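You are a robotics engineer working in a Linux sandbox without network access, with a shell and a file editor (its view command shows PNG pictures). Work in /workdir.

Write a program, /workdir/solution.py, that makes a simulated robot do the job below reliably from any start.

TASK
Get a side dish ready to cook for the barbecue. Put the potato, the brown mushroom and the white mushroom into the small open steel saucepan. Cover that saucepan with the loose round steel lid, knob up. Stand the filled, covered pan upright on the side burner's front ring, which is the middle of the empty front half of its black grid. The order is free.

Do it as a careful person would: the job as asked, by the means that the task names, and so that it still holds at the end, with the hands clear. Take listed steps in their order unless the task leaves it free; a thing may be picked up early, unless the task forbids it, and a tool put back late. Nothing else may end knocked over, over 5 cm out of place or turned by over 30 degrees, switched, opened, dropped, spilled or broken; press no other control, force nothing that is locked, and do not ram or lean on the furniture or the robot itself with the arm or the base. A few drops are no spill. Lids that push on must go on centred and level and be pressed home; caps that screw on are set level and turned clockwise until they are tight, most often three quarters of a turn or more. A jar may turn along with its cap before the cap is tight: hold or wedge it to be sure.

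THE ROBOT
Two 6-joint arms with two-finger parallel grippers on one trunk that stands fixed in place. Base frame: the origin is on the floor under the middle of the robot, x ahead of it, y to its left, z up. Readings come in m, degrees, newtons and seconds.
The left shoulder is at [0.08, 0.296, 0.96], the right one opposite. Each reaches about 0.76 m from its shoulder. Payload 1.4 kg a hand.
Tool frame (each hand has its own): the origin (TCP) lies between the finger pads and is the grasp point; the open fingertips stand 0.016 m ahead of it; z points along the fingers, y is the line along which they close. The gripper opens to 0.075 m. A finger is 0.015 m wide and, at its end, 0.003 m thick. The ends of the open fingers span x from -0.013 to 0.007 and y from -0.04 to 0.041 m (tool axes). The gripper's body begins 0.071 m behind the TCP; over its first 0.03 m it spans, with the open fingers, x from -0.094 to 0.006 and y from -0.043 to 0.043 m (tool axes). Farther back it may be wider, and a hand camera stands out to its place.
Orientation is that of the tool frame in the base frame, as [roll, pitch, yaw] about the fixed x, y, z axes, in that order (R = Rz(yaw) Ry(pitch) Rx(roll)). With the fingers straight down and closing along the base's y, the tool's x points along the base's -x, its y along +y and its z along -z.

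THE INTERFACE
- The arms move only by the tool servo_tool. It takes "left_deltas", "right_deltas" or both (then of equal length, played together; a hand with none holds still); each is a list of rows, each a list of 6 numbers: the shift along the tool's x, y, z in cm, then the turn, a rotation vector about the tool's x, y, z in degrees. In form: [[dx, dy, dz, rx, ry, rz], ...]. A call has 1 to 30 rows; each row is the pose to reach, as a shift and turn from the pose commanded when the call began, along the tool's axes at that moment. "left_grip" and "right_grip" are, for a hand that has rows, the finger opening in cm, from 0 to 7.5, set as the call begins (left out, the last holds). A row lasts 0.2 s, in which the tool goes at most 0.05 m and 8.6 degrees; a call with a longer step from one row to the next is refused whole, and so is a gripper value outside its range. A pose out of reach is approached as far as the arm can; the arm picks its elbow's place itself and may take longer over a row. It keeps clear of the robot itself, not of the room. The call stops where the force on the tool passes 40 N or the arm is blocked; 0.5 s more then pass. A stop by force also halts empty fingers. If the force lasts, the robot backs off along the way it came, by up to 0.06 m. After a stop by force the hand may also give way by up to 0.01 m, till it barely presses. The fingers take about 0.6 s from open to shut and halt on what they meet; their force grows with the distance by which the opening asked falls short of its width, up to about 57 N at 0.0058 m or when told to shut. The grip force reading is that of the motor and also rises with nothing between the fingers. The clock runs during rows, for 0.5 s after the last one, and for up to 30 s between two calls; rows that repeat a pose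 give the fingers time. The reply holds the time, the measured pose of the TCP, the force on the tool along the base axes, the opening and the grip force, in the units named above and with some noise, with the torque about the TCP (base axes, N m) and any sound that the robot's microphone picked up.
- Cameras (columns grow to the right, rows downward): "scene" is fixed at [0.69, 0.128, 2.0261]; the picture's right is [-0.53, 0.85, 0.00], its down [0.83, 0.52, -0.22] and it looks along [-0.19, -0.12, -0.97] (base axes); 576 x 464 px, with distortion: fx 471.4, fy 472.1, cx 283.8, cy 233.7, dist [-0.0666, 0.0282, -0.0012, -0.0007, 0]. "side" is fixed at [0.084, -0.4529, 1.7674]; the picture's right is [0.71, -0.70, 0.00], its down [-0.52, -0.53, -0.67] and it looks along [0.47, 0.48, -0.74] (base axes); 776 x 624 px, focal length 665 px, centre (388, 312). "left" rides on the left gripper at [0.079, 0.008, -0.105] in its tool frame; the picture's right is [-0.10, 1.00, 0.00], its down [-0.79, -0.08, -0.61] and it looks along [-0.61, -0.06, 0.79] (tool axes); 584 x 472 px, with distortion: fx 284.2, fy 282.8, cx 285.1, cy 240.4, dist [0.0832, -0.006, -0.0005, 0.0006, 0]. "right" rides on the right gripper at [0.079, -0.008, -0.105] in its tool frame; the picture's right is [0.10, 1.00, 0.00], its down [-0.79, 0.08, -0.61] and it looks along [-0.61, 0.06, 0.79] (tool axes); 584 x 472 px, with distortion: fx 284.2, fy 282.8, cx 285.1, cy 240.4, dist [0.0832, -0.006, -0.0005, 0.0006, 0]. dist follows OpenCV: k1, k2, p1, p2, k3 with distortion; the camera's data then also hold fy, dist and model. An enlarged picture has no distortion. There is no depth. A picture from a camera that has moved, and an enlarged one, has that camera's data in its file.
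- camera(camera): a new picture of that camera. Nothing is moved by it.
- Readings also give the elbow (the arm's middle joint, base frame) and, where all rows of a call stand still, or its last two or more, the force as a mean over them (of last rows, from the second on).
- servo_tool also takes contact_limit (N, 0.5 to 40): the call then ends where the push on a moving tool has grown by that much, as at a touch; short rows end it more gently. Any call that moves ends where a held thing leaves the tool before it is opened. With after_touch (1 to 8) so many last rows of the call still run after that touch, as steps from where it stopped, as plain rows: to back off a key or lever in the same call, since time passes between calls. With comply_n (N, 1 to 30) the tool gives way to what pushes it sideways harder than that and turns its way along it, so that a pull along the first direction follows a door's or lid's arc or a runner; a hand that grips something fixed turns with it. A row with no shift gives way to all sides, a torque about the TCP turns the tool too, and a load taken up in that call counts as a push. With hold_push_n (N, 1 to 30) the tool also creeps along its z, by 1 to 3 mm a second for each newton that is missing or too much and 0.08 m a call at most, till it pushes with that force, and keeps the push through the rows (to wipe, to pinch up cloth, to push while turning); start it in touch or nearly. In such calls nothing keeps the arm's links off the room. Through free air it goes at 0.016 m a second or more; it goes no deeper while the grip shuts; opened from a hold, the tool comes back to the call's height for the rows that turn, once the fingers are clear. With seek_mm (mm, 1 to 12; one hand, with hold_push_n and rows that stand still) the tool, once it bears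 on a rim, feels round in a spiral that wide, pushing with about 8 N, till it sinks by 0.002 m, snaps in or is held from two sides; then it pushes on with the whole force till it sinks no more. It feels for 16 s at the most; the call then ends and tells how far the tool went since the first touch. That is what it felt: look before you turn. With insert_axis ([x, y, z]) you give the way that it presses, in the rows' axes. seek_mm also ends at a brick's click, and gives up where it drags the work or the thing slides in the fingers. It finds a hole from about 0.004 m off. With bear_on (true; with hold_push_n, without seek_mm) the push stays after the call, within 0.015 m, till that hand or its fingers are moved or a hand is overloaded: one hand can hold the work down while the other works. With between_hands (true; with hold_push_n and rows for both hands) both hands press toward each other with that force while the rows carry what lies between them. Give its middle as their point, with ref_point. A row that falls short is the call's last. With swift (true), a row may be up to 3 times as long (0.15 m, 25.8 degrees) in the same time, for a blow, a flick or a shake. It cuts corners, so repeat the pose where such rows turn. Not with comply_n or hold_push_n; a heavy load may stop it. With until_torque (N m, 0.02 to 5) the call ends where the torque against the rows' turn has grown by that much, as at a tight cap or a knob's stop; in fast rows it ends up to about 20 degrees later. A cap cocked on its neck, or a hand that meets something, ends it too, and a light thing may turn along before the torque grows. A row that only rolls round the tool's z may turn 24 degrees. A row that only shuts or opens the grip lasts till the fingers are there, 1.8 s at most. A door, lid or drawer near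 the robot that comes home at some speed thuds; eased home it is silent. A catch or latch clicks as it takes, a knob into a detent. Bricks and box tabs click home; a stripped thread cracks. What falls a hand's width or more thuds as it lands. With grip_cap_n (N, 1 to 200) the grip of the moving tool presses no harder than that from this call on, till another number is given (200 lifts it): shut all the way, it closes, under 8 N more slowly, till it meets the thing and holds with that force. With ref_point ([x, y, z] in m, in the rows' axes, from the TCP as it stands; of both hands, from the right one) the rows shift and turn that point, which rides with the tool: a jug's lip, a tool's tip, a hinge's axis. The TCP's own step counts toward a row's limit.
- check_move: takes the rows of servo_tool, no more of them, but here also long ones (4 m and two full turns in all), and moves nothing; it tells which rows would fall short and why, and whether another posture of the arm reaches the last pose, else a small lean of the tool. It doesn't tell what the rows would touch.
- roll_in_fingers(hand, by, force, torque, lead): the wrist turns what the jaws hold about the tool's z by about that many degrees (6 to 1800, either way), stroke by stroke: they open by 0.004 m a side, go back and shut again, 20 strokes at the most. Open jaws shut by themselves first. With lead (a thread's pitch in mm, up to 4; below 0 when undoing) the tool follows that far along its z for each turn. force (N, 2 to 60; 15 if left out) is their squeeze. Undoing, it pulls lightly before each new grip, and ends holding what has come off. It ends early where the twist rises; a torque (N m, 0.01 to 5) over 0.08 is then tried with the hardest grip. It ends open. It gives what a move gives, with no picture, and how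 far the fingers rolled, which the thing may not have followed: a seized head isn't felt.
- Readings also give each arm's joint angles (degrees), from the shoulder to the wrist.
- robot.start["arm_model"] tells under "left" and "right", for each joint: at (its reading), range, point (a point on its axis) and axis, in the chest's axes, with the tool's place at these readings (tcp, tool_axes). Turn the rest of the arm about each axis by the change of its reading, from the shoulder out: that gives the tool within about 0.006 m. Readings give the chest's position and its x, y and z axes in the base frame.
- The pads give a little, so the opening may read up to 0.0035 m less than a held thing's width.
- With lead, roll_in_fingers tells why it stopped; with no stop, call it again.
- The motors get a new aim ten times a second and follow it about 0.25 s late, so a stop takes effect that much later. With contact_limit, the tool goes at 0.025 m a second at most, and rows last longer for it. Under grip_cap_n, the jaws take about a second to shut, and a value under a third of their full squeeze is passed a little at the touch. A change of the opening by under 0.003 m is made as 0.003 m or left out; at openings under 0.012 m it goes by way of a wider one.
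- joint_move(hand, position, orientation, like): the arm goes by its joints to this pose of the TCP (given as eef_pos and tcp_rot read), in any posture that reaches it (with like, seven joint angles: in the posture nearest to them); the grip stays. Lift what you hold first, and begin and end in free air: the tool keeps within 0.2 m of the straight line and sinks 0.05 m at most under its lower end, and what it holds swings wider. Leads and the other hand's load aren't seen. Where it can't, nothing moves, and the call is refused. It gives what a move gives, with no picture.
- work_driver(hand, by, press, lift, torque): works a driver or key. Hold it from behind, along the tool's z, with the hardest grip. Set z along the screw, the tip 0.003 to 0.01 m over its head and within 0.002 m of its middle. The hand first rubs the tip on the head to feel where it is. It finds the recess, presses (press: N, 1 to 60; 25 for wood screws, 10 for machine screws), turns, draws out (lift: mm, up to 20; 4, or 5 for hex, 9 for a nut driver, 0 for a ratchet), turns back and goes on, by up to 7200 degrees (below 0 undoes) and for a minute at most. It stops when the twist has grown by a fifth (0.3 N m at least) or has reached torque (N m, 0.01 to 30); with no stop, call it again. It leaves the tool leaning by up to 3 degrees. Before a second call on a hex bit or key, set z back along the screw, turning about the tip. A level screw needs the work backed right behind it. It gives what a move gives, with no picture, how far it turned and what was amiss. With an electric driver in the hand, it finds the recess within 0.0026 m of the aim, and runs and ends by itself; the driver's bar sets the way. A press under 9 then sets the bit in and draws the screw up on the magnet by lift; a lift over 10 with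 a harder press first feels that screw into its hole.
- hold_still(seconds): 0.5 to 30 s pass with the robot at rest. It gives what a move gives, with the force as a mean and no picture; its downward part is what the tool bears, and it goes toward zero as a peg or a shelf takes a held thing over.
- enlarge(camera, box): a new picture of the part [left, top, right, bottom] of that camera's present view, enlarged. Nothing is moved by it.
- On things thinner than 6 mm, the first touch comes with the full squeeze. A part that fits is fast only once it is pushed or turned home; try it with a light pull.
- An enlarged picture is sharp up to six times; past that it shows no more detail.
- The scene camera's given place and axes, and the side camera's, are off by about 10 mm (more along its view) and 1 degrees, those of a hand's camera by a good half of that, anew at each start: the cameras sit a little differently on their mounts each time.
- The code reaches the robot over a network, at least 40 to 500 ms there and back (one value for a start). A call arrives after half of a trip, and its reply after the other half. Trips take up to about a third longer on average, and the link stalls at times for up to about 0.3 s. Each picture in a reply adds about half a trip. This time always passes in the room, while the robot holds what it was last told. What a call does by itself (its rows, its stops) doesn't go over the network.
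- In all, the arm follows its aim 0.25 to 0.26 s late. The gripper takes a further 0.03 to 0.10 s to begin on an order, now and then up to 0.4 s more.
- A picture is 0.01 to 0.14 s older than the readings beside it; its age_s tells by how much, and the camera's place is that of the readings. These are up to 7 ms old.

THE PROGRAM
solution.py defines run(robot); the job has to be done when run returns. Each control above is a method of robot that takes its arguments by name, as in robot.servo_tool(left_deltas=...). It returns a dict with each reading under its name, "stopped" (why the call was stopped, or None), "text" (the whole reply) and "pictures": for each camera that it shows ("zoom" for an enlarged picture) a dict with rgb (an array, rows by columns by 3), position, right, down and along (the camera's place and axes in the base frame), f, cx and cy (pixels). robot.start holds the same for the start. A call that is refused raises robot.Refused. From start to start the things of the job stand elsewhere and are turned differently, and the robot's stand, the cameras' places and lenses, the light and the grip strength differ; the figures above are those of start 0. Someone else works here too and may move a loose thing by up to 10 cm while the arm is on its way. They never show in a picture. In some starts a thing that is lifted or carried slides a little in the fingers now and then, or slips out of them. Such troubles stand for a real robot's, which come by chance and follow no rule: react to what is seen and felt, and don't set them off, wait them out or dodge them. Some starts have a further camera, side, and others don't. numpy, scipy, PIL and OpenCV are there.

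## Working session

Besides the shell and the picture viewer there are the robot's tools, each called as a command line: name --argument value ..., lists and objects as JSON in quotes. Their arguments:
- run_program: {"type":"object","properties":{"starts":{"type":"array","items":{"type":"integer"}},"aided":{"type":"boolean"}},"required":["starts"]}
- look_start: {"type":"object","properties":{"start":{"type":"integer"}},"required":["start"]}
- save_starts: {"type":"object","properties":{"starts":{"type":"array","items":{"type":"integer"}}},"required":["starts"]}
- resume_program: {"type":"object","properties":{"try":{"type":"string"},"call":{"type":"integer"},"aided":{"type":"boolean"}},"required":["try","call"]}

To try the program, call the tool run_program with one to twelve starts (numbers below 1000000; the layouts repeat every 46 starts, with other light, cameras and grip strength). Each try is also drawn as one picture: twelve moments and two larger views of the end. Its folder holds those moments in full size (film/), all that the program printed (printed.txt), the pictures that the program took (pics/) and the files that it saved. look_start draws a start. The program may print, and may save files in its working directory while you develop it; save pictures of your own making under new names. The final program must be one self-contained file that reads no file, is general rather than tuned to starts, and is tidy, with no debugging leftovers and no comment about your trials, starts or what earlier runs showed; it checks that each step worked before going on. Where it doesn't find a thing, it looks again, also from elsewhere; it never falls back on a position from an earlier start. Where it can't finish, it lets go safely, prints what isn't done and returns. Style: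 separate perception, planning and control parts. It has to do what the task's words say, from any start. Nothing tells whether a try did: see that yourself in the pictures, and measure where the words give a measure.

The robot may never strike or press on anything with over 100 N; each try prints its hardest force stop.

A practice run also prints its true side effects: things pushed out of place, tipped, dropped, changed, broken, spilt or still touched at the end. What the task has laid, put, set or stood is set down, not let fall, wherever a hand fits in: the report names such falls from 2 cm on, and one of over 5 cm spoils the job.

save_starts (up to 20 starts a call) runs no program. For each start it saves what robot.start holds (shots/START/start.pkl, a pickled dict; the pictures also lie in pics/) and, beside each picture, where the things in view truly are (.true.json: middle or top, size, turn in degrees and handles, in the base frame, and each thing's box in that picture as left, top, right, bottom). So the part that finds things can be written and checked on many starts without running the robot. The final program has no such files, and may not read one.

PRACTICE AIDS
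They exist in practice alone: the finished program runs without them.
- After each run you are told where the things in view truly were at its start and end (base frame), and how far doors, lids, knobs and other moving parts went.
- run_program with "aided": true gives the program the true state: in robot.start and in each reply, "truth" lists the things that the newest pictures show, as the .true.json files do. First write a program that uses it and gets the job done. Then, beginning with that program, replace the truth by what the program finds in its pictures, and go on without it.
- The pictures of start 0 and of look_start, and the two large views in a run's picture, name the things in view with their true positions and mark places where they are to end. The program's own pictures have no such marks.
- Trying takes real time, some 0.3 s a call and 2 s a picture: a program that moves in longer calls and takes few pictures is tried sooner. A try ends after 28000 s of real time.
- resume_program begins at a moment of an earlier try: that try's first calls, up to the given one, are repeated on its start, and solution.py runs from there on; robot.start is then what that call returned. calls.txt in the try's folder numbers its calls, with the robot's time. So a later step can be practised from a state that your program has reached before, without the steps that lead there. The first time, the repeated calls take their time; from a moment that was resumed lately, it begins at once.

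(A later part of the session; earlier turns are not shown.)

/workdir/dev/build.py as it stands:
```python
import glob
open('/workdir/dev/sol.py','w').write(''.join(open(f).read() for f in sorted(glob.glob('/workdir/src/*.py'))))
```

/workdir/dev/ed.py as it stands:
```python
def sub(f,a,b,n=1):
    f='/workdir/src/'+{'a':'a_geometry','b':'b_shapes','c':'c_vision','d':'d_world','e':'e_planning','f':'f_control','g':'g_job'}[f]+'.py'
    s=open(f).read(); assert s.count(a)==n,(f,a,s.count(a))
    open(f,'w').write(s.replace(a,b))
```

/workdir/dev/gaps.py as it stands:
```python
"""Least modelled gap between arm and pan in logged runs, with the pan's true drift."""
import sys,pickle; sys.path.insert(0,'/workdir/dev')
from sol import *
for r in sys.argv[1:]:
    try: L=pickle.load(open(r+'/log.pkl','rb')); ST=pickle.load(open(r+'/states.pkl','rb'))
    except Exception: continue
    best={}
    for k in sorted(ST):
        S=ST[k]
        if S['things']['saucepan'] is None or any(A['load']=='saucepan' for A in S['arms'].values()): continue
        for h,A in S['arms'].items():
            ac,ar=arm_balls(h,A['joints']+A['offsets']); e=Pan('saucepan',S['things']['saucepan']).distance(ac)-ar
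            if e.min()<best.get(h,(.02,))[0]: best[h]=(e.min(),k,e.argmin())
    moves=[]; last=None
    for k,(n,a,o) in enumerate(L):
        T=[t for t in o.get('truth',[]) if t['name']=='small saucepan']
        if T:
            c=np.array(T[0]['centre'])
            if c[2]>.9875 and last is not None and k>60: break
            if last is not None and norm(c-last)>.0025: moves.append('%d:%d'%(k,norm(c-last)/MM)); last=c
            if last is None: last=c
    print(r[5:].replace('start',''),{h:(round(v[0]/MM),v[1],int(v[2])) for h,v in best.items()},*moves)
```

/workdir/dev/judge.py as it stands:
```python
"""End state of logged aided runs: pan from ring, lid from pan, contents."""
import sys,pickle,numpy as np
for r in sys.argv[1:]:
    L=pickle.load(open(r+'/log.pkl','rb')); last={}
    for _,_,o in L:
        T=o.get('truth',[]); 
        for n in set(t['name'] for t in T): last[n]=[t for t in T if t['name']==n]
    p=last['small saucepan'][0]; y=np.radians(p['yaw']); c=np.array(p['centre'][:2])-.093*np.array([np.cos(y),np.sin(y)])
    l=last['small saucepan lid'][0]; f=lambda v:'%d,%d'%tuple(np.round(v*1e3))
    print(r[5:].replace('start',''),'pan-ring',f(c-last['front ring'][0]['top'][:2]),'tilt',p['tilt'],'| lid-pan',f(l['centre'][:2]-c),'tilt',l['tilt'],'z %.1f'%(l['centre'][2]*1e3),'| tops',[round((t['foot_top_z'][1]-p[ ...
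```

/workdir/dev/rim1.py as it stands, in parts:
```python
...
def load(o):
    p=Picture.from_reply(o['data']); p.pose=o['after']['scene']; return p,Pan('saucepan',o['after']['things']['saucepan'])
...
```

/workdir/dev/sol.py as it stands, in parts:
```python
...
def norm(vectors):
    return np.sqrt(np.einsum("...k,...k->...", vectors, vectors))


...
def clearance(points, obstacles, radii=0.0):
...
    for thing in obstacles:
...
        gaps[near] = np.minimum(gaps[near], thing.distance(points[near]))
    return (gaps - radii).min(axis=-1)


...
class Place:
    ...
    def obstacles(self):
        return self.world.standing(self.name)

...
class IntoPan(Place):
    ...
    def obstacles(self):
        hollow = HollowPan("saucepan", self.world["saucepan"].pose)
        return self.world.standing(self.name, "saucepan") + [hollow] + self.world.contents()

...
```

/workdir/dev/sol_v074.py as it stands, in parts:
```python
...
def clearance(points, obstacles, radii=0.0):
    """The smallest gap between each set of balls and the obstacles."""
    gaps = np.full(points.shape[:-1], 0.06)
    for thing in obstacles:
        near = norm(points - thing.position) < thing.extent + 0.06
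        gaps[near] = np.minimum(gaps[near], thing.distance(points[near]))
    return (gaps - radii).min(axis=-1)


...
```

run_program --starts '[145,147,149,151,152,154,155,156,158,160,161,163]' --aided true

```text
start 145: the program ran to its end; ended at 762 s after 355 calls; force stops 0; side effects: none; picture: runs/076_start145/film.png
truly, at the start (base frame, m): mushroom middle [0.453, 0.082, 0.942], turned -45.0 degrees; small saucepan middle [0.406, -0.049, 0.986], turned -167.0 degrees; mushroom middle [0.531, 0.1, 0.942], turned -45.0 degrees; potato middle [0.521, -0.169, 0.946], turned -45.0 degrees; small saucepan lid middle [0.672, -0.32, 0.939], turned -179.0 degrees; front ring top [0.493, 0.333, 0.948], turned -77.0 degrees; side burner igniter button middle [0.319, 0.318, 0.828], slid to -0.0 (shut 0.0, open 0.005); front ring knob middle [0.292, 0.375, 0.761], turned to 0.0 degrees (shut 0.0, open 180.0); rear ring knob middle [0.32, 0.254, 0.766], turned to 0.0 degrees (shut 0.0, open 180.0); right igniter button middle [0.098, 0.738, 0.822], slid to -0.0 (shut 0.0, open 0.005); pan support middle [0.661, 0.382, 0.911], turned -77.0 degrees
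truly, at the end (base frame, m): mushroom middle [0.452, 0.318, 0.982], turned -161.0 degrees; small saucepan middle [0.403, 0.308, 1.014], turned -165.0 degrees; mushroom middle [0.502, 0.296, 0.972], turned -55.0 degrees; potato middle [0.508, 0.346, 0.978], turned -23.0 degrees; small saucepan lid middle [0.49, 0.33, 1.054], turned -178.0 degrees; front ring top [0.493, 0.333, 0.948], turned -77.0 degrees; rear ring knob middle [0.32, 0.254, 0.766], turned to 0.0 degrees (shut 0.0, open 180.0); front ring knob middle [0.292, 0.375, 0.761], turned to 0.0 degrees (shut 0.0, open 180.0); pan support middle [0.661, 0.382, 0.911], turned -77.0 degrees
truly, parts that move: side burner igniter button slides from 0 (shut) to 5 (open) mm: -0 at the start, -0 to -0 on the way, -0 at the end; front ring knob turns from 0 (shut) to 180 (open) degrees: 0 at the start, 0 to 0 on the way, 0 at the end; rear ring knob turns from 0 (shut) to 180 (open) degrees: 0 at the start, 0 to 0 on the way, 0 at the end; right igniter button slides from 0 (shut) to 5 (open) mm: -0 at the start, -0 to -0 on the way, -0 at the end; side burner drip tray slides from 0 (shut) to 360 (open) mm: 0 at the start, 0 to 0 on the way, 0 at the end
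11 PLAN r P PotatoIntoPan 8
50 PLAN l W MushroomIntoPan 9
101 PLAN r B MushroomIntoPan 11
147 Trouble: the brown mushroom has slipped out.
156 PLAN l S OnRing 10
197 PLAN r L ForOtherHand 9
197 SLIDE 1,75,90,0 7.3
219 PLAN r L ForOtherHand 9
219 SLIDE 29,75,90,0 7.3
243 PLAN r L ForOtherHand 9
243 SLIDE 35,75,90,-6 7.6
265 PLAN r L ForOtherHand 9
313 PLAN l L OnPan 9
355 Done: the filled and covered saucepan stands on the front ring.
cpu 351 clock 761.5 calls 356

start 147: the program ran to its end; ended at 902 s after 358 calls; force stops 0; side effects: none; picture: runs/076_start147/film.png
truly, at the start (base frame, m): mushroom middle [0.453, 0.082, 0.942], turned -45.0 degrees; small saucepan middle [0.406, -0.049, 0.986], turned -167.0 degrees; mushroom middle [0.531, 0.1, 0.942], turned -45.0 degrees; potato middle [0.627, -0.144, 0.946], turned -17.0 degrees; small saucepan lid middle [0.669, -0.369, 0.939], turned -166.0 degrees; front ring top [0.493, 0.333, 0.948], turned -77.0 degrees; side burner igniter button middle [0.319, 0.318, 0.828], slid to -0.0 (shut 0.0, open 0.005); front ring knob middle [0.292, 0.375, 0.761], turned to 0.0 degrees (shut 0.0, open 180.0); rear ring knob middle [0.32, 0.254, 0.766], turned to 0.0 degrees (shut 0.0, open 180.0); pan support middle [0.661, 0.382, 0.911], turned -77.0 degrees
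truly, at the end (base frame, m): mushroom middle [0.512, 0.303, 0.972], turned -40.0 degrees; small saucepan middle [0.405, 0.319, 1.014], turned -169.0 degrees; mushroom middle [0.457, 0.322, 0.972], turned -51.0 degrees; potato middle [0.51, 0.354, 0.978], turned -13.0 degrees; small saucepan lid middle [0.496, 0.336, 1.054], turned -138.0 degrees; front ring top [0.493, 0.333, 0.948], turned -77.0 degrees; side burner igniter button middle [0.319, 0.318, 0.828], slid to -0.0 (shut 0.0, open 0.005); front ring knob middle [0.292, 0.375, 0.761], turned to 0.0 degrees (shut 0.0, open 180.0); rear ring knob middle [0.32, 0.254, 0.766], turned to 0.0 degrees (shut 0.0, open 180.0); pan support middle [0.661, 0.382, 0.911], turned -77.0 degrees
truly, parts that move: side burner igniter button slides from 0 (shut) to 5 (open) mm: -0 at the start, -0 to -0 on the way, -0 at the end; front ring knob turns from 0 (shut) to 180 (open) degrees: 0 at the start, 0 to 0 on the way, 0 at the end; rear ring knob turns from 0 (shut) to 180 (open) degrees: 0 at the start, 0 to 0 on the way, 0 at the end; side burner drip tray slides from 0 (shut) to 360 (open) mm: 0 at the start, 0 to 0 on the way, 0 at the end
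11 PLAN r P PotatoIntoPan 10
52 PLAN l B MushroomIntoPan 9
102 PLAN l W MushroomIntoPan 13
150 PLAN l S OnRing 10
193 PLAN r L ForOtherHand 9
193 SLIDE 11,75,-90,0 7.3
215 PLAN r L ForOtherHand 9
215 SLIDE 7,75,90,-2 7.4
239 PLAN r L ForOtherHand 9
287 PLAN l L OnPan 9
287 SLIDE 5,75,90,-29 8.8
308 PLAN l L OnPan 9
358 Done: the filled and covered saucepan stands on the front ring.
cpu 362 clock 897.3 calls 359

start 149: the program ran to its end; ended at 783 s after 348 calls; force stops 0; side effects: none; picture: runs/076_start149/film.png
truly, at the start (base frame, m): mushroom middle [0.559, 0.047, 0.942], turned -45.0 degrees; small saucepan middle [0.512, -0.084, 0.986], turned -167.0 degrees; mushroom middle [0.637, 0.065, 0.942], turned -45.0 degrees; potato middle [0.627, -0.204, 0.946], turned -45.0 degrees; small saucepan lid middle [0.714, -0.348, 0.939], turned 50.0 degrees; front ring top [0.599, 0.297, 0.948], turned -77.0 degrees; side burner igniter button middle [0.425, 0.283, 0.828], slid to -0.0 (shut 0.0, open 0.005); front ring knob middle [0.398, 0.34, 0.761], turned to 0.0 degrees (shut 0.0, open 180.0); rear ring knob middle [0.426, 0.219, 0.766], turned to 0.0 degrees (shut 0.0, open 180.0); side burner drip tray middle [0.604, 0.309, 0.65], slid to 0.0 (shut 0.0, open 0.36); right igniter button middle [0.204, 0.703, 0.822], slid to -0.0 (shut 0.0, open 0.005)
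truly, at the end (base frame, m): mushroom middle [0.559, 0.293, 0.972], turned 0.0 degrees; small saucepan middle [0.51, 0.276, 1.014], turned -165.0 degrees; mushroom middle [0.596, 0.337, 0.972], turned -59.0 degrees; potato middle [0.623, 0.293, 0.978], turned 58.0 degrees; small saucepan lid middle [0.598, 0.296, 1.054], turned 49.0 degrees; front ring top [0.599, 0.297, 0.948], turned -77.0 degrees; front ring knob middle [0.398, 0.34, 0.761], turned to 0.0 degrees (shut 0.0, open 180.0); rear ring knob middle [0.426, 0.219, 0.766], turned to 0.0 degrees (shut 0.0, open 180.0)
truly, parts that move: side burner igniter button slides from 0 (shut) to 5 (open) mm: -0 at the start, -0 to -0 on the way, -0 at the end; front ring knob turns from 0 (shut) to 180 (open) degrees: 0 at the start, 0 to 0 on the way, 0 at the end; rear ring knob turns from 0 (shut) to 180 (open) degrees: 0 at the start, 0 to 0 on the way, 0 at the end; side burner drip tray slides from 0 (shut) to 360 (open) mm: 0 at the start, 0 to 0 on the way, 0 at the end; right igniter button slides from 0 (shut) to 5 (open) mm: -0 at the start, -0 to -0 on the way, -0 at the end
12 PLAN r P PotatoIntoPan 22
59 PLAN r P PotatoIntoPan 9
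103 PLAN r B MushroomIntoPan 16
155 PLAN l W MushroomIntoPan 21
206 REACH , 1.1191]
left hand out of reach, approached as far as the arm can: row 1 (row 1: the arm is stretched; short by 0.0 m and 4.0 degrees)
right_eef_pos:
212 PLAN l S OnRing 10
250 PLAN r L ForOtherHand 10
301 PLAN l L OnPan 9
348 Done: the filled and covered saucepan stands on the front ring.
cpu 331 clock 782.0 calls 349

start 151: the program ran to its end; ended at 852 s after 377 calls; force stops 0; side effects: none; picture: runs/076_start151/film.png
truly, at the start (base frame, m): mushroom middle [0.488, 0.047, 0.942], turned -45.0 degrees; small saucepan middle [0.441, -0.084, 0.986], turned -167.0 degrees; mushroom middle [0.566, 0.065, 0.942], turned -45.0 degrees; potato middle [0.557, -0.204, 0.946], turned -45.0 degrees; small saucepan lid middle [0.764, -0.327, 0.939], turned 176.0 degrees; front ring top [0.528, 0.297, 0.948], turned -77.0 degrees; side burner igniter button middle [0.355, 0.283, 0.828], slid to -0.0 (shut 0.0, open 0.005); rear ring knob middle [0.355, 0.219, 0.766], turned to 0.0 degrees (shut 0.0, open 180.0); front ring knob middle [0.327, 0.34, 0.761], turned to 0.0 degrees (shut 0.0, open 180.0); side burner drip tray middle [0.533, 0.309, 0.65], slid to 0.0 (shut 0.0, open 0.36); pan support middle [0.696, 0.346, 0.911], turned -77.0 degrees
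truly, at the end (base frame, m): mushroom middle [0.563, 0.283, 0.972], turned -45.0 degrees; small saucepan middle [0.44, 0.276, 1.014], turned -165.0 degrees; mushroom middle [0.525, 0.263, 0.972], turned -46.0 degrees; potato middle [0.527, 0.323, 0.978], turned 46.0 degrees; small saucepan lid middle [0.525, 0.299, 1.054], turned -153.0 degrees; front ring top [0.528, 0.297, 0.948], turned -77.0 degrees; front ring knob middle [0.327, 0.34, 0.761], turned to 0.0 degrees (shut 0.0, open 180.0); rear ring knob middle [0.355, 0.219, 0.766], turned to 0.0 degrees (shut 0.0, open 180.0)
truly, parts that move: side burner igniter button slides from 0 (shut) to 5 (open) mm: -0 at the start, -0 to -0 on the way, -0 at the end; rear ring knob turns from 0 (shut) to 180 (open) degrees: 0 at the start, 0 to 0 on the way, 0 at the end; front ring knob turns from 0 (shut) to 180 (open) degrees: 0 at the start, 0 to 0 on the way, 0 at the end; side burner drip tray slides from 0 (shut) to 360 (open) mm: 0 at the start, 0 to 0 on the way, 0 at the end
12 PLAN r P PotatoIntoPan 8
54 PLAN r B MushroomIntoPan 11
111 PLAN l W MushroomIntoPan 18
157 PLAN l S OnRing 9
196 PLAN r L ForOtherHand 19
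196 SLIDE -27,75,90,1 7.3
218 PLAN r L ForOtherHand 10
218 SLIDE -17,75,-90,1 7.3
242 PLAN r L ForOtherHand 10
242 SLIDE 25,75,90,0 7.3
264 PLAN r L ForOtherHand 10
264 SLIDE -25,75,90,-28 9.1
286 PLAN r L ForOtherHand 10
334 PLAN l L OnPan 9
371 REACH , 1.2191]
left hand out of reach, approached as far as the arm can: row 1 (row 1: the arm can't take that pose from this posture; short by 0.0 m and 3
377 Done: the filled and covered saucepan stands on the front ring.
cpu 382 clock 851.4 calls 378

start 152: the program ran to its end; ended at 691 s after 316 calls; force stops 0; side effects: none; picture: runs/076_start152/film.png
truly, at the start (base frame, m): mushroom middle [0.524, 0.153, 0.942], turned -45.0 degrees; small saucepan middle [0.477, 0.022, 0.986], turned -167.0 degrees; mushroom middle [0.602, 0.171, 0.942], turned -45.0 degrees; potato middle [0.592, -0.098, 0.946], turned -45.0 degrees; small saucepan lid middle [0.764, -0.255, 0.939], turned -100.0 degrees; front ring top [0.563, 0.403, 0.948], turned -77.0 degrees; side burner igniter button middle [0.39, 0.389, 0.828], slid to -0.0 (shut 0.0, open 0.005); rear ring knob middle [0.39, 0.325, 0.766], turned to 0.0 degrees (shut 0.0, open 180.0); front ring knob middle [0.362, 0.446, 0.761], turned to 0.0 degrees (shut 0.0, open 180.0); side burner drip tray middle [0.568, 0.415, 0.65], slid to 0.0 (shut 0.0, open 0.36)
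truly, at the end (base frame, m): mushroom middle [0.548, 0.368, 0.972], turned -78.0 degrees; small saucepan middle [0.474, 0.383, 1.014], turned -167.0 degrees; mushroom middle [0.53, 0.409, 0.972], turned -56.0 degrees; potato middle [0.586, 0.41, 0.978], turned -56.0 degrees; small saucepan lid middle [0.562, 0.404, 1.054], turned -98.0 degrees; front ring top [0.563, 0.403, 0.948], turned -77.0 degrees; side burner igniter button middle [0.39, 0.389, 0.828], slid to -0.0 (shut 0.0, open 0.005); rear ring knob middle [0.39, 0.325, 0.766], turned to 0.0 degrees (shut 0.0, open 180.0); front ring knob middle [0.362, 0.446, 0.761], turned to 0.0 degrees (shut 0.0, open 180.0)
truly, parts that move: side burner igniter button slides from 0 (shut) to 5 (open) mm: -0 at the start, -0 to -0 on the way, -0 at the end; rear ring knob turns from 0 (shut) to 180 (open) degrees: 0 at the start, 0 to 0 on the way, 0 at the end; front ring knob turns from 0 (shut) to 180 (open) degrees: 0 at the start, 0 to 0 on the way, 0 at the end; side burner drip tray slides from 0 (shut) to 360 (open) mm: 0 at the start, 0 to 0 on the way, 0 at the end
12 PLAN l P PotatoIntoPan 10
54 PLAN l W MushroomIntoPan 14
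97 PLAN l B MushroomIntoPan 14
143 PLAN l S OnRing 10
179 PLAN r L ForOtherHand 15
179 SLIDE 29,75,-90,1 7.3
201 PLAN r L ForOtherHand 11
201 SLIDE -4,75,-90,-10 8.0
222 PLAN r L ForOtherHand 12
273 PLAN l L OnPan 9
316 Done: the filled and covered saucepan stands on the front ring.
cpu 332 clock 690.0 calls 317

start 154: the program ran to its end; ended at 722 s after 325 calls; force stops 0; side effects: none; picture: runs/076_start154/film.png
truly, at the start (base frame, m): mushroom middle [0.453, 0.082, 0.942], turned -45.0 degrees; small saucepan middle [0.406, -0.049, 0.986], turned -167.0 degrees; mushroom middle [0.531, 0.1, 0.942], turned -45.0 degrees; potato middle [0.553, -0.216, 0.946], turned 67.0 degrees; small saucepan lid middle [0.651, -0.329, 0.939], turned -148.0 degrees; front ring top [0.493, 0.333, 0.948], turned -77.0 degrees; side burner igniter button middle [0.319, 0.318, 0.828], slid to -0.0 (shut 0.0, open 0.005); front ring knob middle [0.292, 0.375, 0.761], turned to 0.0 degrees (shut 0.0, open 180.0); rear ring knob middle [0.32, 0.254, 0.766], turned to 0.0 degrees (shut 0.0, open 180.0); pan support middle [0.661, 0.382, 0.911], turned -77.0 degrees
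truly, at the end (base frame, m): mushroom middle [0.459, 0.354, 0.974], turned -29.0 degrees; small saucepan middle [0.405, 0.308, 1.014], turned -163.0 degrees; mushroom middle [0.459, 0.312, 0.974], turned -34.0 degrees; potato middle [0.515, 0.34, 0.978], turned 80.0 degrees; small saucepan lid middle [0.49, 0.335, 1.054], turned -103.0 degrees; front ring top [0.493, 0.333, 0.948], turned -77.0 degrees; rear ring knob middle [0.32, 0.254, 0.766], turned to 0.0 degrees (shut 0.0, open 180.0); front ring knob middle [0.292, 0.375, 0.761], turned to 0.0 degrees (shut 0.0, open 180.0); pan support middle [0.661, 0.382, 0.911], turned -77.0 degrees
truly, parts that move: side burner igniter button slides from 0 (shut) to 5 (open) mm: -0 at the start, -0 to -0 on the way, -0 at the end; front ring knob turns from 0 (shut) to 180 (open) degrees: 0 at the start, 0 to 0 on the way, 0 at the end; rear ring knob turns from 0 (shut) to 180 (open) degrees: 0 at the start, 0 to 0 on the way, 0 at the end; side burner drip tray slides from 0 (shut) to 360 (open) mm: 0 at the start, 0 to 0 on the way, 0 at the end
11 PLAN r P PotatoIntoPan 7
49 PLAN l W MushroomIntoPan 12
88 PLAN l B MushroomIntoPan 14
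130 PLAN l S OnRing 10
168 PLAN r L ForOtherHand 9
168 SLIDE 9,75,-90,0 7.3
190 PLAN r L ForOtherHand 9
190 SLIDE 29,75,-90,-15 8.1
212 PLAN r L ForOtherHand 9
260 PLAN l L OnPan 9
260 SLIDE -16,75,90,-24 8.4
282 PLAN l L OnPan 9
325 Done: the filled and covered saucepan stands on the front ring.
cpu 341 clock 720.8 calls 326

start 155: the program ran to its end; ended at 756 s after 322 calls; force stops 0; side effects: none; picture: runs/076_start155/film.png
truly, at the start (base frame, m): mushroom middle [0.488, 0.118, 0.942], turned -45.0 degrees; small saucepan middle [0.441, -0.013, 0.986], turned -167.0 degrees; mushroom middle [0.566, 0.136, 0.942], turned -45.0 degrees; potato middle [0.557, -0.134, 0.946], turned -45.0 degrees; small saucepan lid middle [0.668, -0.267, 0.939], turned -53.0 degrees; front ring top [0.528, 0.368, 0.948], turned -77.0 degrees; side burner igniter button middle [0.355, 0.353, 0.828], slid to -0.0 (shut 0.0, open 0.005); rear ring knob middle [0.355, 0.289, 0.766], turned to 0.0 degrees (shut 0.0, open 180.0); front ring knob middle [0.327, 0.41, 0.761], turned to 0.0 degrees (shut 0.0, open 180.0); side burner drip tray middle [0.533, 0.379, 0.65], slid to 0.0 (shut 0.0, open 0.36); pan support middle [0.696, 0.417, 0.911], turned -77.0 degrees
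truly, at the end (base frame, m): mushroom middle [0.516, 0.336, 0.974], turned -55.0 degrees; small saucepan middle [0.441, 0.35, 1.014], turned -166.0 degrees; mushroom middle [0.497, 0.39, 0.972], turned -65.0 degrees; potato middle [0.552, 0.382, 0.978], turned -76.0 degrees; small saucepan lid middle [0.53, 0.372, 1.054], turned -49.0 degrees; front ring top [0.528, 0.368, 0.948], turned -77.0 degrees; rear ring knob middle [0.355, 0.289, 0.766], turned to 0.0 degrees (shut 0.0, open 180.0); front ring knob middle [0.327, 0.41, 0.761], turned to 0.0 degrees (shut 0.0, open 180.0)
truly, parts that move: side burner igniter button slides from 0 (shut) to 5 (open) mm: -0 at the start, -0 to -0 on the way, -0 at the end; rear ring knob turns from 0 (shut) to 180 (open) degrees: 0 at the start, 0 to 0 on the way, 0 at the end; front ring knob turns from 0 (shut) to 180 (open) degrees: 0 at the start, 0 to 0 on the way, 0 at the end; side burner drip tray slides from 0 (shut) to 360 (open) mm: 0 at the start, 0 to 0 on the way, 0 at the end
12 PLAN r P PotatoIntoPan 9
53 PLAN l B MushroomIntoPan 10
96 PLAN l W MushroomIntoPan 13
141 PLAN l S OnRing 10
180 PLAN r L ForOtherHand 10
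180 SLIDE 6,75,-90,-1 7.4
202 PLAN r L ForOtherHand 10
255 PLAN l L OnPan 9
255 SLIDE -27,75,90,-34 9.3
277 PLAN l L OnPan 9
322 Done: the filled and covered saucepan stands on the front ring.
cpu 329 clock 754.3 calls 323

start 156: the program ran to its end; ended at 881 s after 386 calls; force stops 0; side effects: none; picture: runs/076_start156/film.png
truly, at the start (base frame, m): mushroom middle [0.524, 0.082, 0.942], turned -45.0 degrees; small saucepan middle [0.477, -0.049, 0.986], turned -167.0 degrees; mushroom middle [0.602, 0.1, 0.942], turned -45.0 degrees; potato middle [0.592, -0.169, 0.946], turned -45.0 degrees; small saucepan lid middle [0.756, -0.213, 0.939], turned 49.0 degrees; front ring top [0.563, 0.333, 0.948], turned -77.0 degrees; side burner igniter button middle [0.39, 0.318, 0.828], slid to -0.0 (shut 0.0, open 0.005); rear ring knob middle [0.39, 0.254, 0.766], turned to 0.0 degrees (shut 0.0, open 180.0); front ring knob middle [0.362, 0.375, 0.761], turned to 0.0 degrees (shut 0.0, open 180.0); side burner drip tray middle [0.568, 0.344, 0.65], slid to 0.0 (shut 0.0, open 0.36); pan support middle [0.732, 0.382, 0.911], turned -77.0 degrees
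truly, at the end (base frame, m): mushroom middle [0.581, 0.3, 0.972], turned -70.0 degrees; small saucepan middle [0.476, 0.312, 1.014], turned -165.0 degrees; mushroom middle [0.531, 0.318, 0.972], turned -62.0 degrees; potato middle [0.58, 0.352, 0.978], turned -22.0 degrees; small saucepan lid middle [0.563, 0.335, 1.054], turned 64.0 degrees; front ring top [0.563, 0.333, 0.948], turned -77.0 degrees; side burner igniter button middle [0.39, 0.318, 0.828], slid to -0.0 (shut 0.0, open 0.005); rear ring knob middle [0.39, 0.254, 0.766], turned to 0.0 degrees (shut 0.0, open 180.0); front ring knob middle [0.362, 0.375, 0.761], turned to 0.0 degrees (shut 0.0, open 180.0)
truly, parts that move: side burner igniter button slides from 0 (shut) to 5 (open) mm: -0 at the start, -0 to -0 on the way, -0 at the end; rear ring knob turns from 0 (shut) to 180 (open) degrees: 0 at the start, 0 to 0 on the way, 0 at the end; front ring knob turns from 0 (shut) to 180 (open) degrees: 0 at the start, 0 to 0 on the way, 0 at the end; side burner drip tray slides from 0 (shut) to 360 (open) mm: 0 at the start, 0 to 0 on the way, 0 at the end
12 PLAN r P PotatoIntoPan 9
53 PLAN l B MushroomIntoPan 11
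102 PLAN l W MushroomIntoPan 15
149 PLAN l S OnRing 9
189 PLAN r L ForOtherHand 14
189 SLIDE 1,75,90,1 7.3
215 PLAN r L ForOtherHand 10
215 SLIDE 17,75,-90,-1 7.3
238 PLAN r L ForOtherHand 10
238 SLIDE -4,75,-90,-23 8.9
259 PLAN r L ForOtherHand 10
309 PLAN l L OnPan 9
309 SLIDE -2,75,90,-34 9.2
331 PLAN l L OnPan 9
386 Done: the filled and covered saucepan stands on the front ring.
cpu 400 clock 879.9 calls 387

start 158: the program ran to its end; ended at 818 s after 356 calls; force stops 0; side effects: none; picture: runs/076_start158/film.png
truly, at the start (base frame, m): mushroom middle [0.453, 0.082, 0.942], turned -45.0 degrees; small saucepan middle [0.406, -0.049, 0.986], turned -167.0 degrees; mushroom middle [0.531, 0.1, 0.942], turned -45.0 degrees; potato middle [0.521, -0.169, 0.946], turned -45.0 degrees; small saucepan lid middle [0.716, -0.313, 0.939], turned -86.0 degrees; front ring top [0.493, 0.333, 0.948], turned -77.0 degrees; side burner igniter button middle [0.319, 0.318, 0.828], slid to -0.0 (shut 0.0, open 0.005); front ring knob middle [0.292, 0.375, 0.761], turned to 0.0 degrees (shut 0.0, open 180.0); rear ring knob middle [0.32, 0.254, 0.766], turned to 0.0 degrees (shut 0.0, open 180.0); right igniter button middle [0.098, 0.738, 0.822], slid to -0.0 (shut 0.0, open 0.005); pan support middle [0.661, 0.382, 0.911], turned -77.0 degrees
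truly, at the end (base frame, m): mushroom middle [0.468, 0.307, 0.972], turned -39.0 degrees; small saucepan middle [0.405, 0.308, 1.014], turned -163.0 degrees; mushroom middle [0.457, 0.352, 0.972], turned -21.0 degrees; potato middle [0.514, 0.348, 0.978], turned -58.0 degrees; small saucepan lid middle [0.49, 0.335, 1.054], turned -35.0 degrees; front ring top [0.493, 0.333, 0.948], turned -77.0 degrees; side burner igniter button middle [0.319, 0.318, 0.828], slid to -0.0 (shut 0.0, open 0.005); rear ring knob middle [0.32, 0.254, 0.766], turned to 0.0 degrees (shut 0.0, open 180.0); front ring knob middle [0.292, 0.375, 0.761], turned to 0.0 degrees (shut 0.0, open 180.0); pan support middle [0.661, 0.382, 0.911], turned -77.0 degrees
truly, parts that move: side burner igniter button slides from 0 (shut) to 5 (open) mm: -0 at the start, -0 to -0 on the way, -0 at the end; front ring knob turns from 0 (shut) to 180 (open) degrees: 0 at the start, 0 to 0 on the way, 0 at the end; rear ring knob turns from 0 (shut) to 180 (open) degrees: 0 at the start, 0 to 0 on the way, 0 at the end; right igniter button slides from 0 (shut) to 5 (open) mm: -0 at the start, -0 to -0 on the way, -0 at the end; side burner drip tray slides from 0 (shut) to 360 (open) mm: 0 at the start, 0 to 0 on the way, 0 at the end
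11 PLAN r P PotatoIntoPan 9
51 PLAN l B MushroomIntoPan 10
95 PLAN l W MushroomIntoPan 12
136 PLAN l S OnRing 10
178 PLAN r L ForOtherHand 9
178 SLIDE -1,75,90,-1 7.3
201 PLAN r L ForOtherHand 9
201 SLIDE 6,75,90,0 7.3
225 PLAN r L ForOtherHand 9
225 SLIDE 13,75,90,0 7.3
247 PLAN r L ForOtherHand 9
247 SLIDE 4,75,-90,-1 7.3
272 PLAN r L ForOtherHand 9
317 PLAN l L OnPan 9
356 Done: the filled and covered saucepan stands on the front ring.
cpu 372 clock 816.6 calls 357

start 160: the program ran to its end; ended at 1073 s after 429 calls; force stops 0; side effects: none; picture: runs/076_start160/film.png
truly, at the start (base frame, m): mushroom middle [0.524, 0.082, 0.942], turned -45.0 degrees; small saucepan middle [0.477, -0.049, 0.986], turned -167.0 degrees; mushroom middle [0.602, 0.1, 0.942], turned -45.0 degrees; potato middle [0.592, -0.169, 0.946], turned -45.0 degrees; small saucepan lid middle [0.78, -0.207, 0.939], turned -115.0 degrees; front ring top [0.563, 0.333, 0.948], turned -77.0 degrees; side burner igniter button middle [0.39, 0.318, 0.828], slid to -0.0 (shut 0.0, open 0.005); rear ring knob middle [0.39, 0.254, 0.766], turned to 0.0 degrees (shut 0.0, open 180.0); front ring knob middle [0.362, 0.375, 0.761], turned to 0.0 degrees (shut 0.0, open 180.0); side burner drip tray middle [0.568, 0.344, 0.65], slid to 0.0 (shut 0.0, open 0.36); pan support middle [0.732, 0.382, 0.911], turned -77.0 degrees
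truly, at the end (base frame, m): mushroom middle [0.612, 0.306, 0.972], turned -56.0 degrees; small saucepan middle [0.486, 0.307, 1.014], turned -170.0 degrees; mushroom middle [0.566, 0.299, 0.972], turned -19.0 degrees; potato middle [0.577, 0.351, 0.979], turned 12.0 degrees; small saucepan lid middle [0.574, 0.322, 1.054], turned -71.0 degrees; front ring top [0.563, 0.333, 0.948], turned -77.0 degrees; side burner igniter button middle [0.39, 0.318, 0.828], slid to -0.0 (shut 0.0, open 0.005); rear ring knob middle [0.39, 0.254, 0.766], turned to 0.0 degrees (shut 0.0, open 180.0); front ring knob middle [0.362, 0.375, 0.761], turned to 0.0 degrees (shut 0.0, open 180.0)
truly, parts that move: side burner igniter button slides from 0 (shut) to 5 (open) mm: -0 at the start, -0 to -0 on the way, -0 at the end; rear ring knob turns from 0 (shut) to 180 (open) degrees: 0 at the start, 0 to 0 on the way, 0 at the end; front ring knob turns from 0 (shut) to 180 (open) degrees: 0 at the start, 0 to 0 on the way, 0 at the end; side burner drip tray slides from 0 (shut) to 360 (open) mm: 0 at the start, 0 to 0 on the way, 0 at the end
12 PLAN r P PotatoIntoPan 11
60 PLAN r P PotatoIntoPan 9
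95 PLAN l B MushroomIntoPan 11
134 PLAN l W MushroomIntoPan 17
185 PLAN l S OnRing 9
224 PLAN r L ForOtherHand 55
224 SLIDE 26,75,-90,1 7.3
247 PLAN r L ForOtherHand 10
247 SLIDE 1,75,-90,-1 7.3
270 PLAN r L ForOtherHand 10
270 SLIDE 13,75,-90,-25 9.1
292 PLAN r L ForOtherHand 10
310 STOP stopped in row 9 (right hand): the held thing left the tool; the commanded pose is now the measured one
311 Trouble: the right arm was stopped.
317 PLAN r L ForOtherHand 10
361 PLAN l L OnPan 9
361 SLIDE -17,75,90,-33 9.2
386 PLAN l L OnPan 9
429 Done: the filled and covered saucepan stands on the front ring.
cpu 486 clock 1071.6 calls 430

start 161: the program ran to its end; ended at 692 s after 317 calls; force stops 0; side effects: none; picture: runs/076_start161/film.png
truly, at the start (base frame, m): mushroom middle [0.559, 0.047, 0.942], turned -45.0 degrees; small saucepan middle [0.512, -0.084, 0.986], turned -167.0 degrees; mushroom middle [0.637, 0.065, 0.942], turned -45.0 degrees; potato middle [0.757, -0.158, 0.946], turned -131.0 degrees; small saucepan lid middle [0.805, -0.349, 0.939], turned 44.0 degrees; front ring top [0.599, 0.297, 0.948], turned -77.0 degrees; side burner igniter button middle [0.425, 0.283, 0.828], slid to -0.0 (shut 0.0, open 0.005); front ring knob middle [0.398, 0.34, 0.761], turned to 0.0 degrees (shut 0.0, open 180.0); rear ring knob middle [0.426, 0.219, 0.766], turned to 0.0 degrees (shut 0.0, open 180.0); side burner drip tray middle [0.604, 0.309, 0.65], slid to 0.0 (shut 0.0, open 0.36); right igniter button middle [0.204, 0.703, 0.822], slid to -0.0 (shut 0.0, open 0.005)
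truly, at the end (base frame, m): mushroom middle [0.563, 0.277, 0.998], turned -30.0 degrees; small saucepan middle [0.512, 0.267, 1.014], turned -162.0 degrees; mushroom middle [0.596, 0.256, 0.972], turned -81.0 degrees; potato middle [0.606, 0.31, 0.978], turned 175.0 degrees; small saucepan lid middle [0.6, 0.297, 1.054], turned 73.0 degrees; front ring top [0.599, 0.297, 0.948], turned -77.0 degrees; side burner igniter button middle [0.425, 0.283, 0.828], slid to -0.0 (shut 0.0, open 0.005); front ring knob middle [0.398, 0.34, 0.761], turned to 0.0 degrees (shut 0.0, open 180.0); rear ring knob middle [0.426, 0.219, 0.766], turned to 0.0 degrees (shut 0.0, open 180.0)
truly, parts that move: side burner igniter button slides from 0 (shut) to 5 (open) mm: -0 at the start, -0 to -0 on the way, -0 at the end; front ring knob turns from 0 (shut) to 180 (open) degrees: 0 at the start, 0 to 0 on the way, 0 at the end; rear ring knob turns from 0 (shut) to 180 (open) degrees: 0 at the start, 0 to 0 on the way, 0 at the end; side burner drip tray slides from 0 (shut) to 360 (open) mm: 0 at the start, 0 to 0 on the way, 0 at the end; right igniter button slides from 0 (shut) to 5 (open) mm: -0 at the start, -0 to -0 on the way, -0 at the end
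12 PLAN r P PotatoIntoPan 36
61 PLAN l W MushroomIntoPan 17
107 PLAN r B MushroomIntoPan 18
132 STOP stopped in row 1 (right hand): the held thing left the tool; the commanded pose is now the measured one
159 PLAN l S OnRing 10
199 PLAN r L ForOtherHand 69
199 SLIDE -8,75,90,-27 8.3
221 PLAN r L ForOtherHand 11
272 PLAN l L OnPan 9
317 Done: the filled and covered saucepan stands on the front ring.
cpu 302 clock 691.0 calls 318

start 163: the program ran to its end; ended at 890 s after 400 calls; force stops 0; side effects: none; picture: runs/076_start163/film.png
truly, at the start (base frame, m): mushroom middle [0.524, 0.082, 0.942], turned -45.0 degrees; small saucepan middle [0.477, -0.049, 0.986], turned -167.0 degrees; mushroom middle [0.602, 0.1, 0.942], turned -45.0 degrees; potato middle [0.688, -0.153, 0.946], turned 116.0 degrees; small saucepan lid middle [0.768, -0.317, 0.939], turned -173.0 degrees; front ring top [0.563, 0.333, 0.948], turned -77.0 degrees; side burner igniter button middle [0.39, 0.318, 0.828], slid to -0.0 (shut 0.0, open 0.005); rear ring knob middle [0.39, 0.254, 0.766], turned to 0.0 degrees (shut 0.0, open 180.0); front ring knob middle [0.362, 0.375, 0.761], turned to 0.0 degrees (shut 0.0, open 180.0); side burner drip tray middle [0.568, 0.344, 0.65], slid to 0.0 (shut 0.0, open 0.36); pan support middle [0.732, 0.382, 0.911], turned -77.0 degrees
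truly, at the end (base frame, m): mushroom middle [0.586, 0.304, 0.972], turned -37.0 degrees; small saucepan middle [0.476, 0.314, 1.014], turned -166.0 degrees; mushroom middle [0.539, 0.308, 0.972], turned -46.0 degrees; potato middle [0.571, 0.356, 0.978], turned 7.0 degrees; small saucepan lid middle [0.565, 0.338, 1.054], turned -164.0 degrees; front ring top [0.563, 0.332, 0.948], turned -77.0 degrees; side burner igniter button middle [0.39, 0.318, 0.828], slid to -0.0 (shut 0.0, open 0.005); rear ring knob middle [0.39, 0.254, 0.766], turned to 0.0 degrees (shut 0.0, open 180.0); front ring knob middle [0.362, 0.375, 0.761], turned to 0.0 degrees (shut 0.0, open 180.0)
truly, parts that move: side burner igniter button slides from 0 (shut) to 5 (open) mm: -0 at the start, -0 to -0 on the way, -0 at the end; rear ring knob turns from 0 (shut) to 180 (open) degrees: 0 at the start, 0 to 0 on the way, 0 at the end; front ring knob turns from 0 (shut) to 180 (open) degrees: 0 at the start, 0 to 0 on the way, 0 at the end; side burner drip tray slides from 0 (shut) to 360 (open) mm: 0 at the start, 0 to 0 on the way, 0 at the end
12 PLAN r P PotatoIntoPan 22
63 PLAN r P PotatoIntoPan 8
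104 PLAN l B MushroomIntoPan 11
146 PLAN l W MushroomIntoPan 16
190 PLAN l S OnRing 9
228 PLAN r L ForOtherHand 22
228 SLIDE -13,75,90,0 7.3
255 PLAN r L ForOtherHand 10
255 SLIDE 0,75,-90,-16 8.2
279 PLAN r L ForOtherHand 10
331 PLAN l L OnPan 9
331 SLIDE -29,75,90,-35 9.4
353 PLAN l L OnPan 9
400 Done: the filled and covered saucepan stands on the front ring.
cpu 408 clock 888.9 calls 401
```

```bash
cd /workdir && PYTHONPATH=dev python3 - <<'EOF'
from ed import sub
sub('b','''    """The smallest gap between each set of balls and the obstacles."""
    gaps = np.full(points.shape[:-1], 0.06)
    for thing in obstacles:
        near = norm(points - thing.position) < thing.extent + 0.06
''','''    """The smallest gap between each set of balls and the obstacles, as far as it is under 4 cm."""
    gaps = np.full(points.shape[:-1], 0.04) + radii
    for thing in obstacles:
        near = norm(points - thing.position) < thing.extent + gaps
''')
EOF
python3 dev/build.py; python3 dev/judge.py runs/076_*; python3 dev/gaps.py runs/076_*; cat dev/pl4.py; grep -n "clearance(" dev/sol.py
```

```text
076_145 pan-ring 0,-1 tilt 0 | lid-pan -3,-2 tilt 0 z 1054.0 | tops [57, 74, 66]
076_147 pan-ring 3,4 tilt 0 | lid-pan 0,-1 tilt 0 z 1054.0 | tops [57, 64, 66]
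076_149 pan-ring 1,3 tilt 0 | lid-pan -2,-4 tilt 0 z 1054.0 | tops [57, 61, 60]
076_151 pan-ring 2,3 tilt 0 | lid-pan -5,-1 tilt 0 z 1054.0 | tops [57, 58, 64]
076_152 pan-ring 2,1 tilt 0 | lid-pan -3,0 tilt 0 z 1054.0 | tops [57, 58, 66]
076_154 pan-ring 1,2 tilt 0 | lid-pan -4,0 tilt 0 z 1054.0 | tops [57, 58, 65]
076_155 pan-ring 3,4 tilt 0 | lid-pan -1,0 tilt 0 z 1054.0 | tops [57, 66, 63]
076_156 pan-ring 3,3 tilt 0 | lid-pan -3,-1 tilt 0 z 1054.0 | tops [57, 62, 64]
076_158 pan-ring 1,2 tilt 0 | lid-pan -4,0 tilt 0 z 1054.0 | tops [57, 61, 60]
076_160 pan-ring 15,-10 tilt 0 | lid-pan -4,-1 tilt 0 z 1054.0 | tops [62, 64, 59]
076_161 pan-ring 1,-1 tilt 0 | lid-pan 0,1 tilt 0 z 1054.0 | tops [57, 87, 61]
076_163 pan-ring 3,4 tilt 0 | lid-pan -1,2 tilt 0 z 1054.0 | tops [57, 64, 60]
076_145 {}
076_147 {} 48:3
076_149 {}
076_151 {}
076_152 {} 49:4
076_154 {} 44:2
076_155 {}
076_156 {}
076_158 {}
076_160 {}
076_161 {}
076_163 {}
from det2 import *
def true_world(s):
    r=Fake(s); arms={h:Arm(r,h) for h in HANDS}; W=World(r,arms)
    for t in layout(s).values(): W.put(t,spread(1,1,1,1))
    return W
def go(W,h,n,P):
    t=Transfer(W,h,n,P); k,row=plan(t); a,b=t.split(row); return k,t.pick.cost(a[None])[0],a,b,t
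if __name__=='__main__':
  for s in map(int,sys.argv[1:]):
    W=true_world(s); t0=time.time(); out=[]; pan=W['saucepan']
    rr=lambda n,h='right':norm(W[n].position[:2]-ARM_BASE[h][:2])
    k,kp,a,b,t=go(W,'right','potato',PotatoIntoPan); g=t.place.goals(b[None])[0]
    if k>5:
        k0,d0=k,b[2]; k,kp,a,b,t=go(W,'right','potato',OnCounter); g=t.place.goals(b[None])[0]; out.append('P %.0f drop %.0f TURN %.0f(%.0f) by %s'%(k0,d0/MM,k,kp,((g[:2,3]-W['potato'].position[:2])/MM).round())); W.put(W['potato'].at(g),spread(1,1,1,1))
        k,kp,a,b,t=go(W,'right','potato',PotatoIntoPan); g=t.place.goals(b[None])[0]
    out.append('P r%.2f %.0f(%.0f) drop %.0f aside %.0f'%(rr('potato'),k,kp,b[2]/MM,-(inverse(g)@t.place.floor())[1,3]/MM)); W.stow(W['potato'].resting(*g[:2,3],heading(g),COUNTER+.003))
    for n in ('brown mushroom','white mushroom'):
        R=[go(W,h,n,MushroomIntoPan) for h in HANDS]; k,kp,a,b,t=min(R,key=lambda r:r[0]); g=t.place.goals(b[None])[0]
        rest=t.place.rest_level(g)
        out.append('%s L%.0f R%.0f drop %.0f top %.0f'%(n[0],R[0][0],R[1][0],(g[2,3]-rest)/MM,(rest+.023-COUNTER)/MM)); W.put(W[n].tumbled().at(shift(*g[:2,3],rest)),spread(1,1,1,1)); W.stow_vegetables()
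    k,kp,a,b,t=go(W,'right','lid',OnPan); out.append('L r%.3f %.0f(%.0f) %s'%(rr('lid'),k,kp,(a[:3]/DEG).round()))
    if k>4: f=Slide(W,'right'); k,row=plan(f); out.append('slide %.1f %s'%(k,(row/DEG).round()))
    W.stow(W['lid'].at(shift(*pan.position+.086*UP)))
    k,kp,a,b,t=go(W,'left','saucepan',OnRing); out.append('S %.0f(%.0f) y%.0f'%(k,kp,wrap(b[0])/DEG))
    print(s,' | '.join(out),round(time.time()-t0),flush=True)
552:def clearance(points, obstacles, radii=0.0):
782:                    free &= clearance(sight, [other]) > 1.5 * MM
1047:        return np.minimum(clearance(points, self.standing(thing.name, "side burner")),
1321:    rest = clearance(np.concatenate([carry(poses, body), arm], axis=-2), obstacles, np.r_[body_radii, arm_radii])
1323:    return reach + strain(clearance(carry(poses, fingers), obstacles), gaps[0]) + strain(rest, gaps[1])
1339:        cost += strain(clearance(carry(raised(poses, 3 * MM) @ grip, load.hull), obstacles), wanted)
1477:        rests = np.max(np.where(clearance(columns, contents) < self.BALL, heights, heights[0]), axis=1)
1633:            total += strain(clearance(carry(poses @ grip, load.hull), obstacles), 18 * MM)
```

```bash
cd /workdir && awk '$1>=101 && $1<=156' runs/076_start145/dbg.txt | grep -v -E "way |cand|replan" | cut -c1-170; python3 - <<'EOF'
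import pickle
L=pickle.load(open('runs/076_start145/log.pkl','rb')); last=None
for k in range(118,152):
    o=L[k][2]
    if 'right_gripper_width' in o: print(k,L[k][0][:5],o['right_gripper_width'],o['right_grip_force'],[(t['centre'],t['tilt']) for t in o.get('truth',[]) if t['name']=='mushroom'][:2],o['right_eef_pos'][2])
EOF
```

```text
101   look s S83/95(-1,-1,0) B95/48(0,0,0) 
101 SURVEY est  pan 484,-26,920 y-167 | L 177,-288,0 | P 17,17,29 | B -44,110,26 | W 10,-36,42 | ring -4,362,28
101 SURVEY true pan 497,-28,920 y-167 | M -44,110,22 top44 t0 | M 8,-37,24 top66 t54 | P 16,12,30 top57 t0 | L 175,-292,19 top39 t0 | ring -4,361,28
101 PLAN r B MushroomIntoPan 11
101   row 7,37,-16 0,7 [ 0.    0.11  0.2  -0.04  0.    0.03  6.23  0.2   0.47  0.01  0.24]
102   fingers (np.float64(0.07139999999999999),) -> 0.071
104   look r S72/97(-1,10,4) B66/48(2,9,6) 
105   look s G65/27(0,0,0) S81/64(0,0,0) B96/48(0,0,0) 
107   settle 1,3,-5,0,0,0 -> -1,0,0,0,0,0
108   look r S82/38(0,-2,-1) B73/48(0,-2,-2) 
109   look s G67/27(0,0,0) S78/81(0,0,0) B96/48(0,0,0) 
111   settle 1,-3,0,0,1,0 -> -1,-1,0,0,0,0
112   look r S85/20(2,-3,0) B75/48(3,-2,0) 
113   settle 0,-1,0,0,0,0 -> 0,-1,0,0,0,0
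114   look r S83/16(0,-1,0) B80/48(1,-1,0) 
115   settle 1,-2,0,0,0,0 -> 0,-2,1,0,0,0
116   fingers (np.float64(0.0559),) -> 0.056
117   fingers (np.float64(0.0514),) -> 0.0509
118   fingers (0.0487,) -> 0.048
119   fingers (0.0545,) -> 0.055
120   fingers (0.05,) -> 0.0499
121   fingers (0.0477,) -> 0.047
122   fingers (0.0535,) -> 0.0531
123   fingers (0.049,) -> 0.049
124   fingers (0.0468,) -> 0.0461
125   fingers (0.0526,) -> 0.0531
126   fingers (0.048100000000000004,) -> 0.048
127   fingers (0.0458,) -> 0.0451
130   fingers (0.0516,) -> 0.0512
131   fingers (0.0471,) -> 0.047
132   fingers (0.0448,) -> 0.0445
135   look r S82/21(0,0,0) B40/23(0,0,0) WEAK B
135   look r S82/21(0,1,0) 
135   look r B51/32(0,0,0) WEAK B
135   look r B40/23(0,0,-2) 
137   look r S68/50(0,0,0) B44/23(0,0,0) WEAK B
137   look r S70/49(-3,1,4) 
137   look r B44/24(0,0,0) WEAK B
137   look r B44/23(0,0,0) 
138   look s S78/58(0,0,0) 
141   settle -1,-1,5,1,-1,0 -> 0,0,1,0,0,0
142   look r S70/50(0,0,0) B43/24(0,0,0) WEAK B
142   look r S70/50(0,0,1) 
142   look r B46/23(0,0,0) WEAK B
142   look r B43/24(0,0,0) 
145   settle 1,1,-11,-1,1,0 -> -1,0,-1,0,0,0
147 Trouble: the brown mushroom has slipped out.
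147 RECOVER
150 LETGO B fall 64
151   fingers (np.float64(0.07139999999999999),) -> 0.071
155   look s G86/160(0,0,0) S77/104(1,1,0) L72/85(0,0,0) 
156   look s S85/95(-1,-1,0) 
156 SURVEY est  pan 483,-26,920 y-167 | L 175,-290,0 | P 18,17,30 | B -38,1,29 | W 10,-35,42 | ring -2,362,28
156 SURVEY true pan 497,-28,920 y-167 | M -42,-12,34 top74 t105 | M 8,-37,24 top66 t54 | P 16,12,30 top57 t0 | L 175,-292,19 top39 t0 | ring -4,361,28
156 PLAN l S OnRing 10
156   row -54,78,-114 -2,-3 [0.14 0.3  0.2  3.46 0.01 0.  ]
118 servo 0.048 0.5 [([0.452, 0.084, 0.942], 2), ([0.505, -0.065, 0.944], 54)] 0.9497
119 servo 0.055 0.1 [([0.436, 0.074, 0.941], 52), ([0.505, -0.065, 0.944], 54)] 0.9502
120 servo 0.0499 0.1 [([0.438, 0.076, 0.94], 45), ([0.505, -0.065, 0.944], 54)] 0.9517
121 servo 0.047 0.0 [([0.438, 0.077, 0.94], 45), ([0.505, -0.065, 0.944], 54)] 0.9525
122 servo 0.0531 0.1 [([0.438, 0.077, 0.94], 45), ([0.505, -0.065, 0.944], 54)] 0.9524
123 servo 0.049 0.1 [([0.438, 0.077, 0.94], 45), ([0.505, -0.065, 0.944], 54)] 0.9525
124 servo 0.0461 0.1 [([0.437, 0.077, 0.94], 45), ([0.505, -0.065, 0.944], 54)] 0.9525
125 servo 0.0531 0.1 [([0.437, 0.077, 0.94], 45), ([0.505, -0.065, 0.944], 54)] 0.9525
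126 servo 0.048 0.0 [([0.437, 0.077, 0.94], 45), ([0.505, -0.065, 0.944], 54)] 0.9525
127 servo 0.0451 1.1 [([0.437, 0.078, 0.94], 45), ([0.505, -0.065, 0.944], 54)] 0.9525
128 hold_ 0.0451 0.8 [([0.437, 0.077, 0.94], 45), ([0.505, -0.065, 0.944], 54)] 0.9525
129 hold_ 0.0451 0.2 [([0.437, 0.077, 0.94], 45), ([0.505, -0.065, 0.944], 54)] 0.9525
130 servo 0.0512 0.1 [([0.437, 0.078, 0.94], 45), ([0.505, -0.065, 0.944], 54)] 0.9524
131 servo 0.047 0.1 [([0.437, 0.078, 0.94], 45), ([0.505, -0.065, 0.944], 54)] 0.9524
132 servo 0.0445 1.6 [([0.437, 0.077, 0.94], 45), ([0.505, -0.065, 0.944], 54)] 0.9524
133 hold_ 0.0445 1.5 [([0.437, 0.077, 0.94], 45), ([0.505, -0.065, 0.944], 54)] 0.9524
134 hold_ 0.0445 1.9 [([0.437, 0.077, 0.94], 45), ([0.505, -0.065, 0.944], 54)] 0.9524
136 servo 0.0445 1.5 [([0.44, -0.029, 1.045], 51), ([0.505, -0.065, 0.944], 54)] 1.0559
139 servo 0.0445 1.5 [([0.436, -0.031, 1.047], 51), ([0.505, -0.065, 0.944], 54)] 1.0582
140 servo 0.0445 2.0 [([0.436, -0.031, 1.049], 52), ([0.505, -0.065, 0.944], 54)] 1.0604
141 servo 0.0445 1.3 [([0.436, -0.032, 1.051], 52), ([0.505, -0.065, 0.944], 54)] 1.0631
143 servo 0.0445 1.6 [([0.437, -0.033, 1.03], 47), ([0.505, -0.065, 0.944], 54)] 1.0383
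144 servo 0.0442 0.3 [([0.44, -0.033, 1.027], 48), ([0.505, -0.065, 0.944], 54)] 1.0335
145 servo 0.0442 0.3 [([0.444, -0.032, 1.024], 47), ([0.505, -0.065, 0.944], 54)] 1.0278
146 hold_ 0.0442 0.2 [([0.444, -0.032, 1.024], 48), ([0.505, -0.065, 0.944], 54)] 1.0278
147 hold_ 0.0442 0.4 [([0.444, -0.032, 1.024], 48), ([0.505, -0.065, 0.944], 54)] 1.0277
148 hold_ 0.0442 0.5 [([0.444, -0.032, 1.024], 48), ([0.505, -0.065, 0.944], 54)] 1.0277
149 hold_ 0.0442 0.2 [([0.444, -0.032, 1.024], 48), ([0.505, -0.065, 0.944], 54)] 1.0276
150 hold_ 0.0442 0.1 [([0.444, -0.032, 1.024], 48), ([0.505, -0.065, 0.944], 54)] 1.0276
151 servo 0.071 0.0 [([0.455, -0.04, 0.954], 105), ([0.505, -0.065, 0.944], 54)] 1.0253
```

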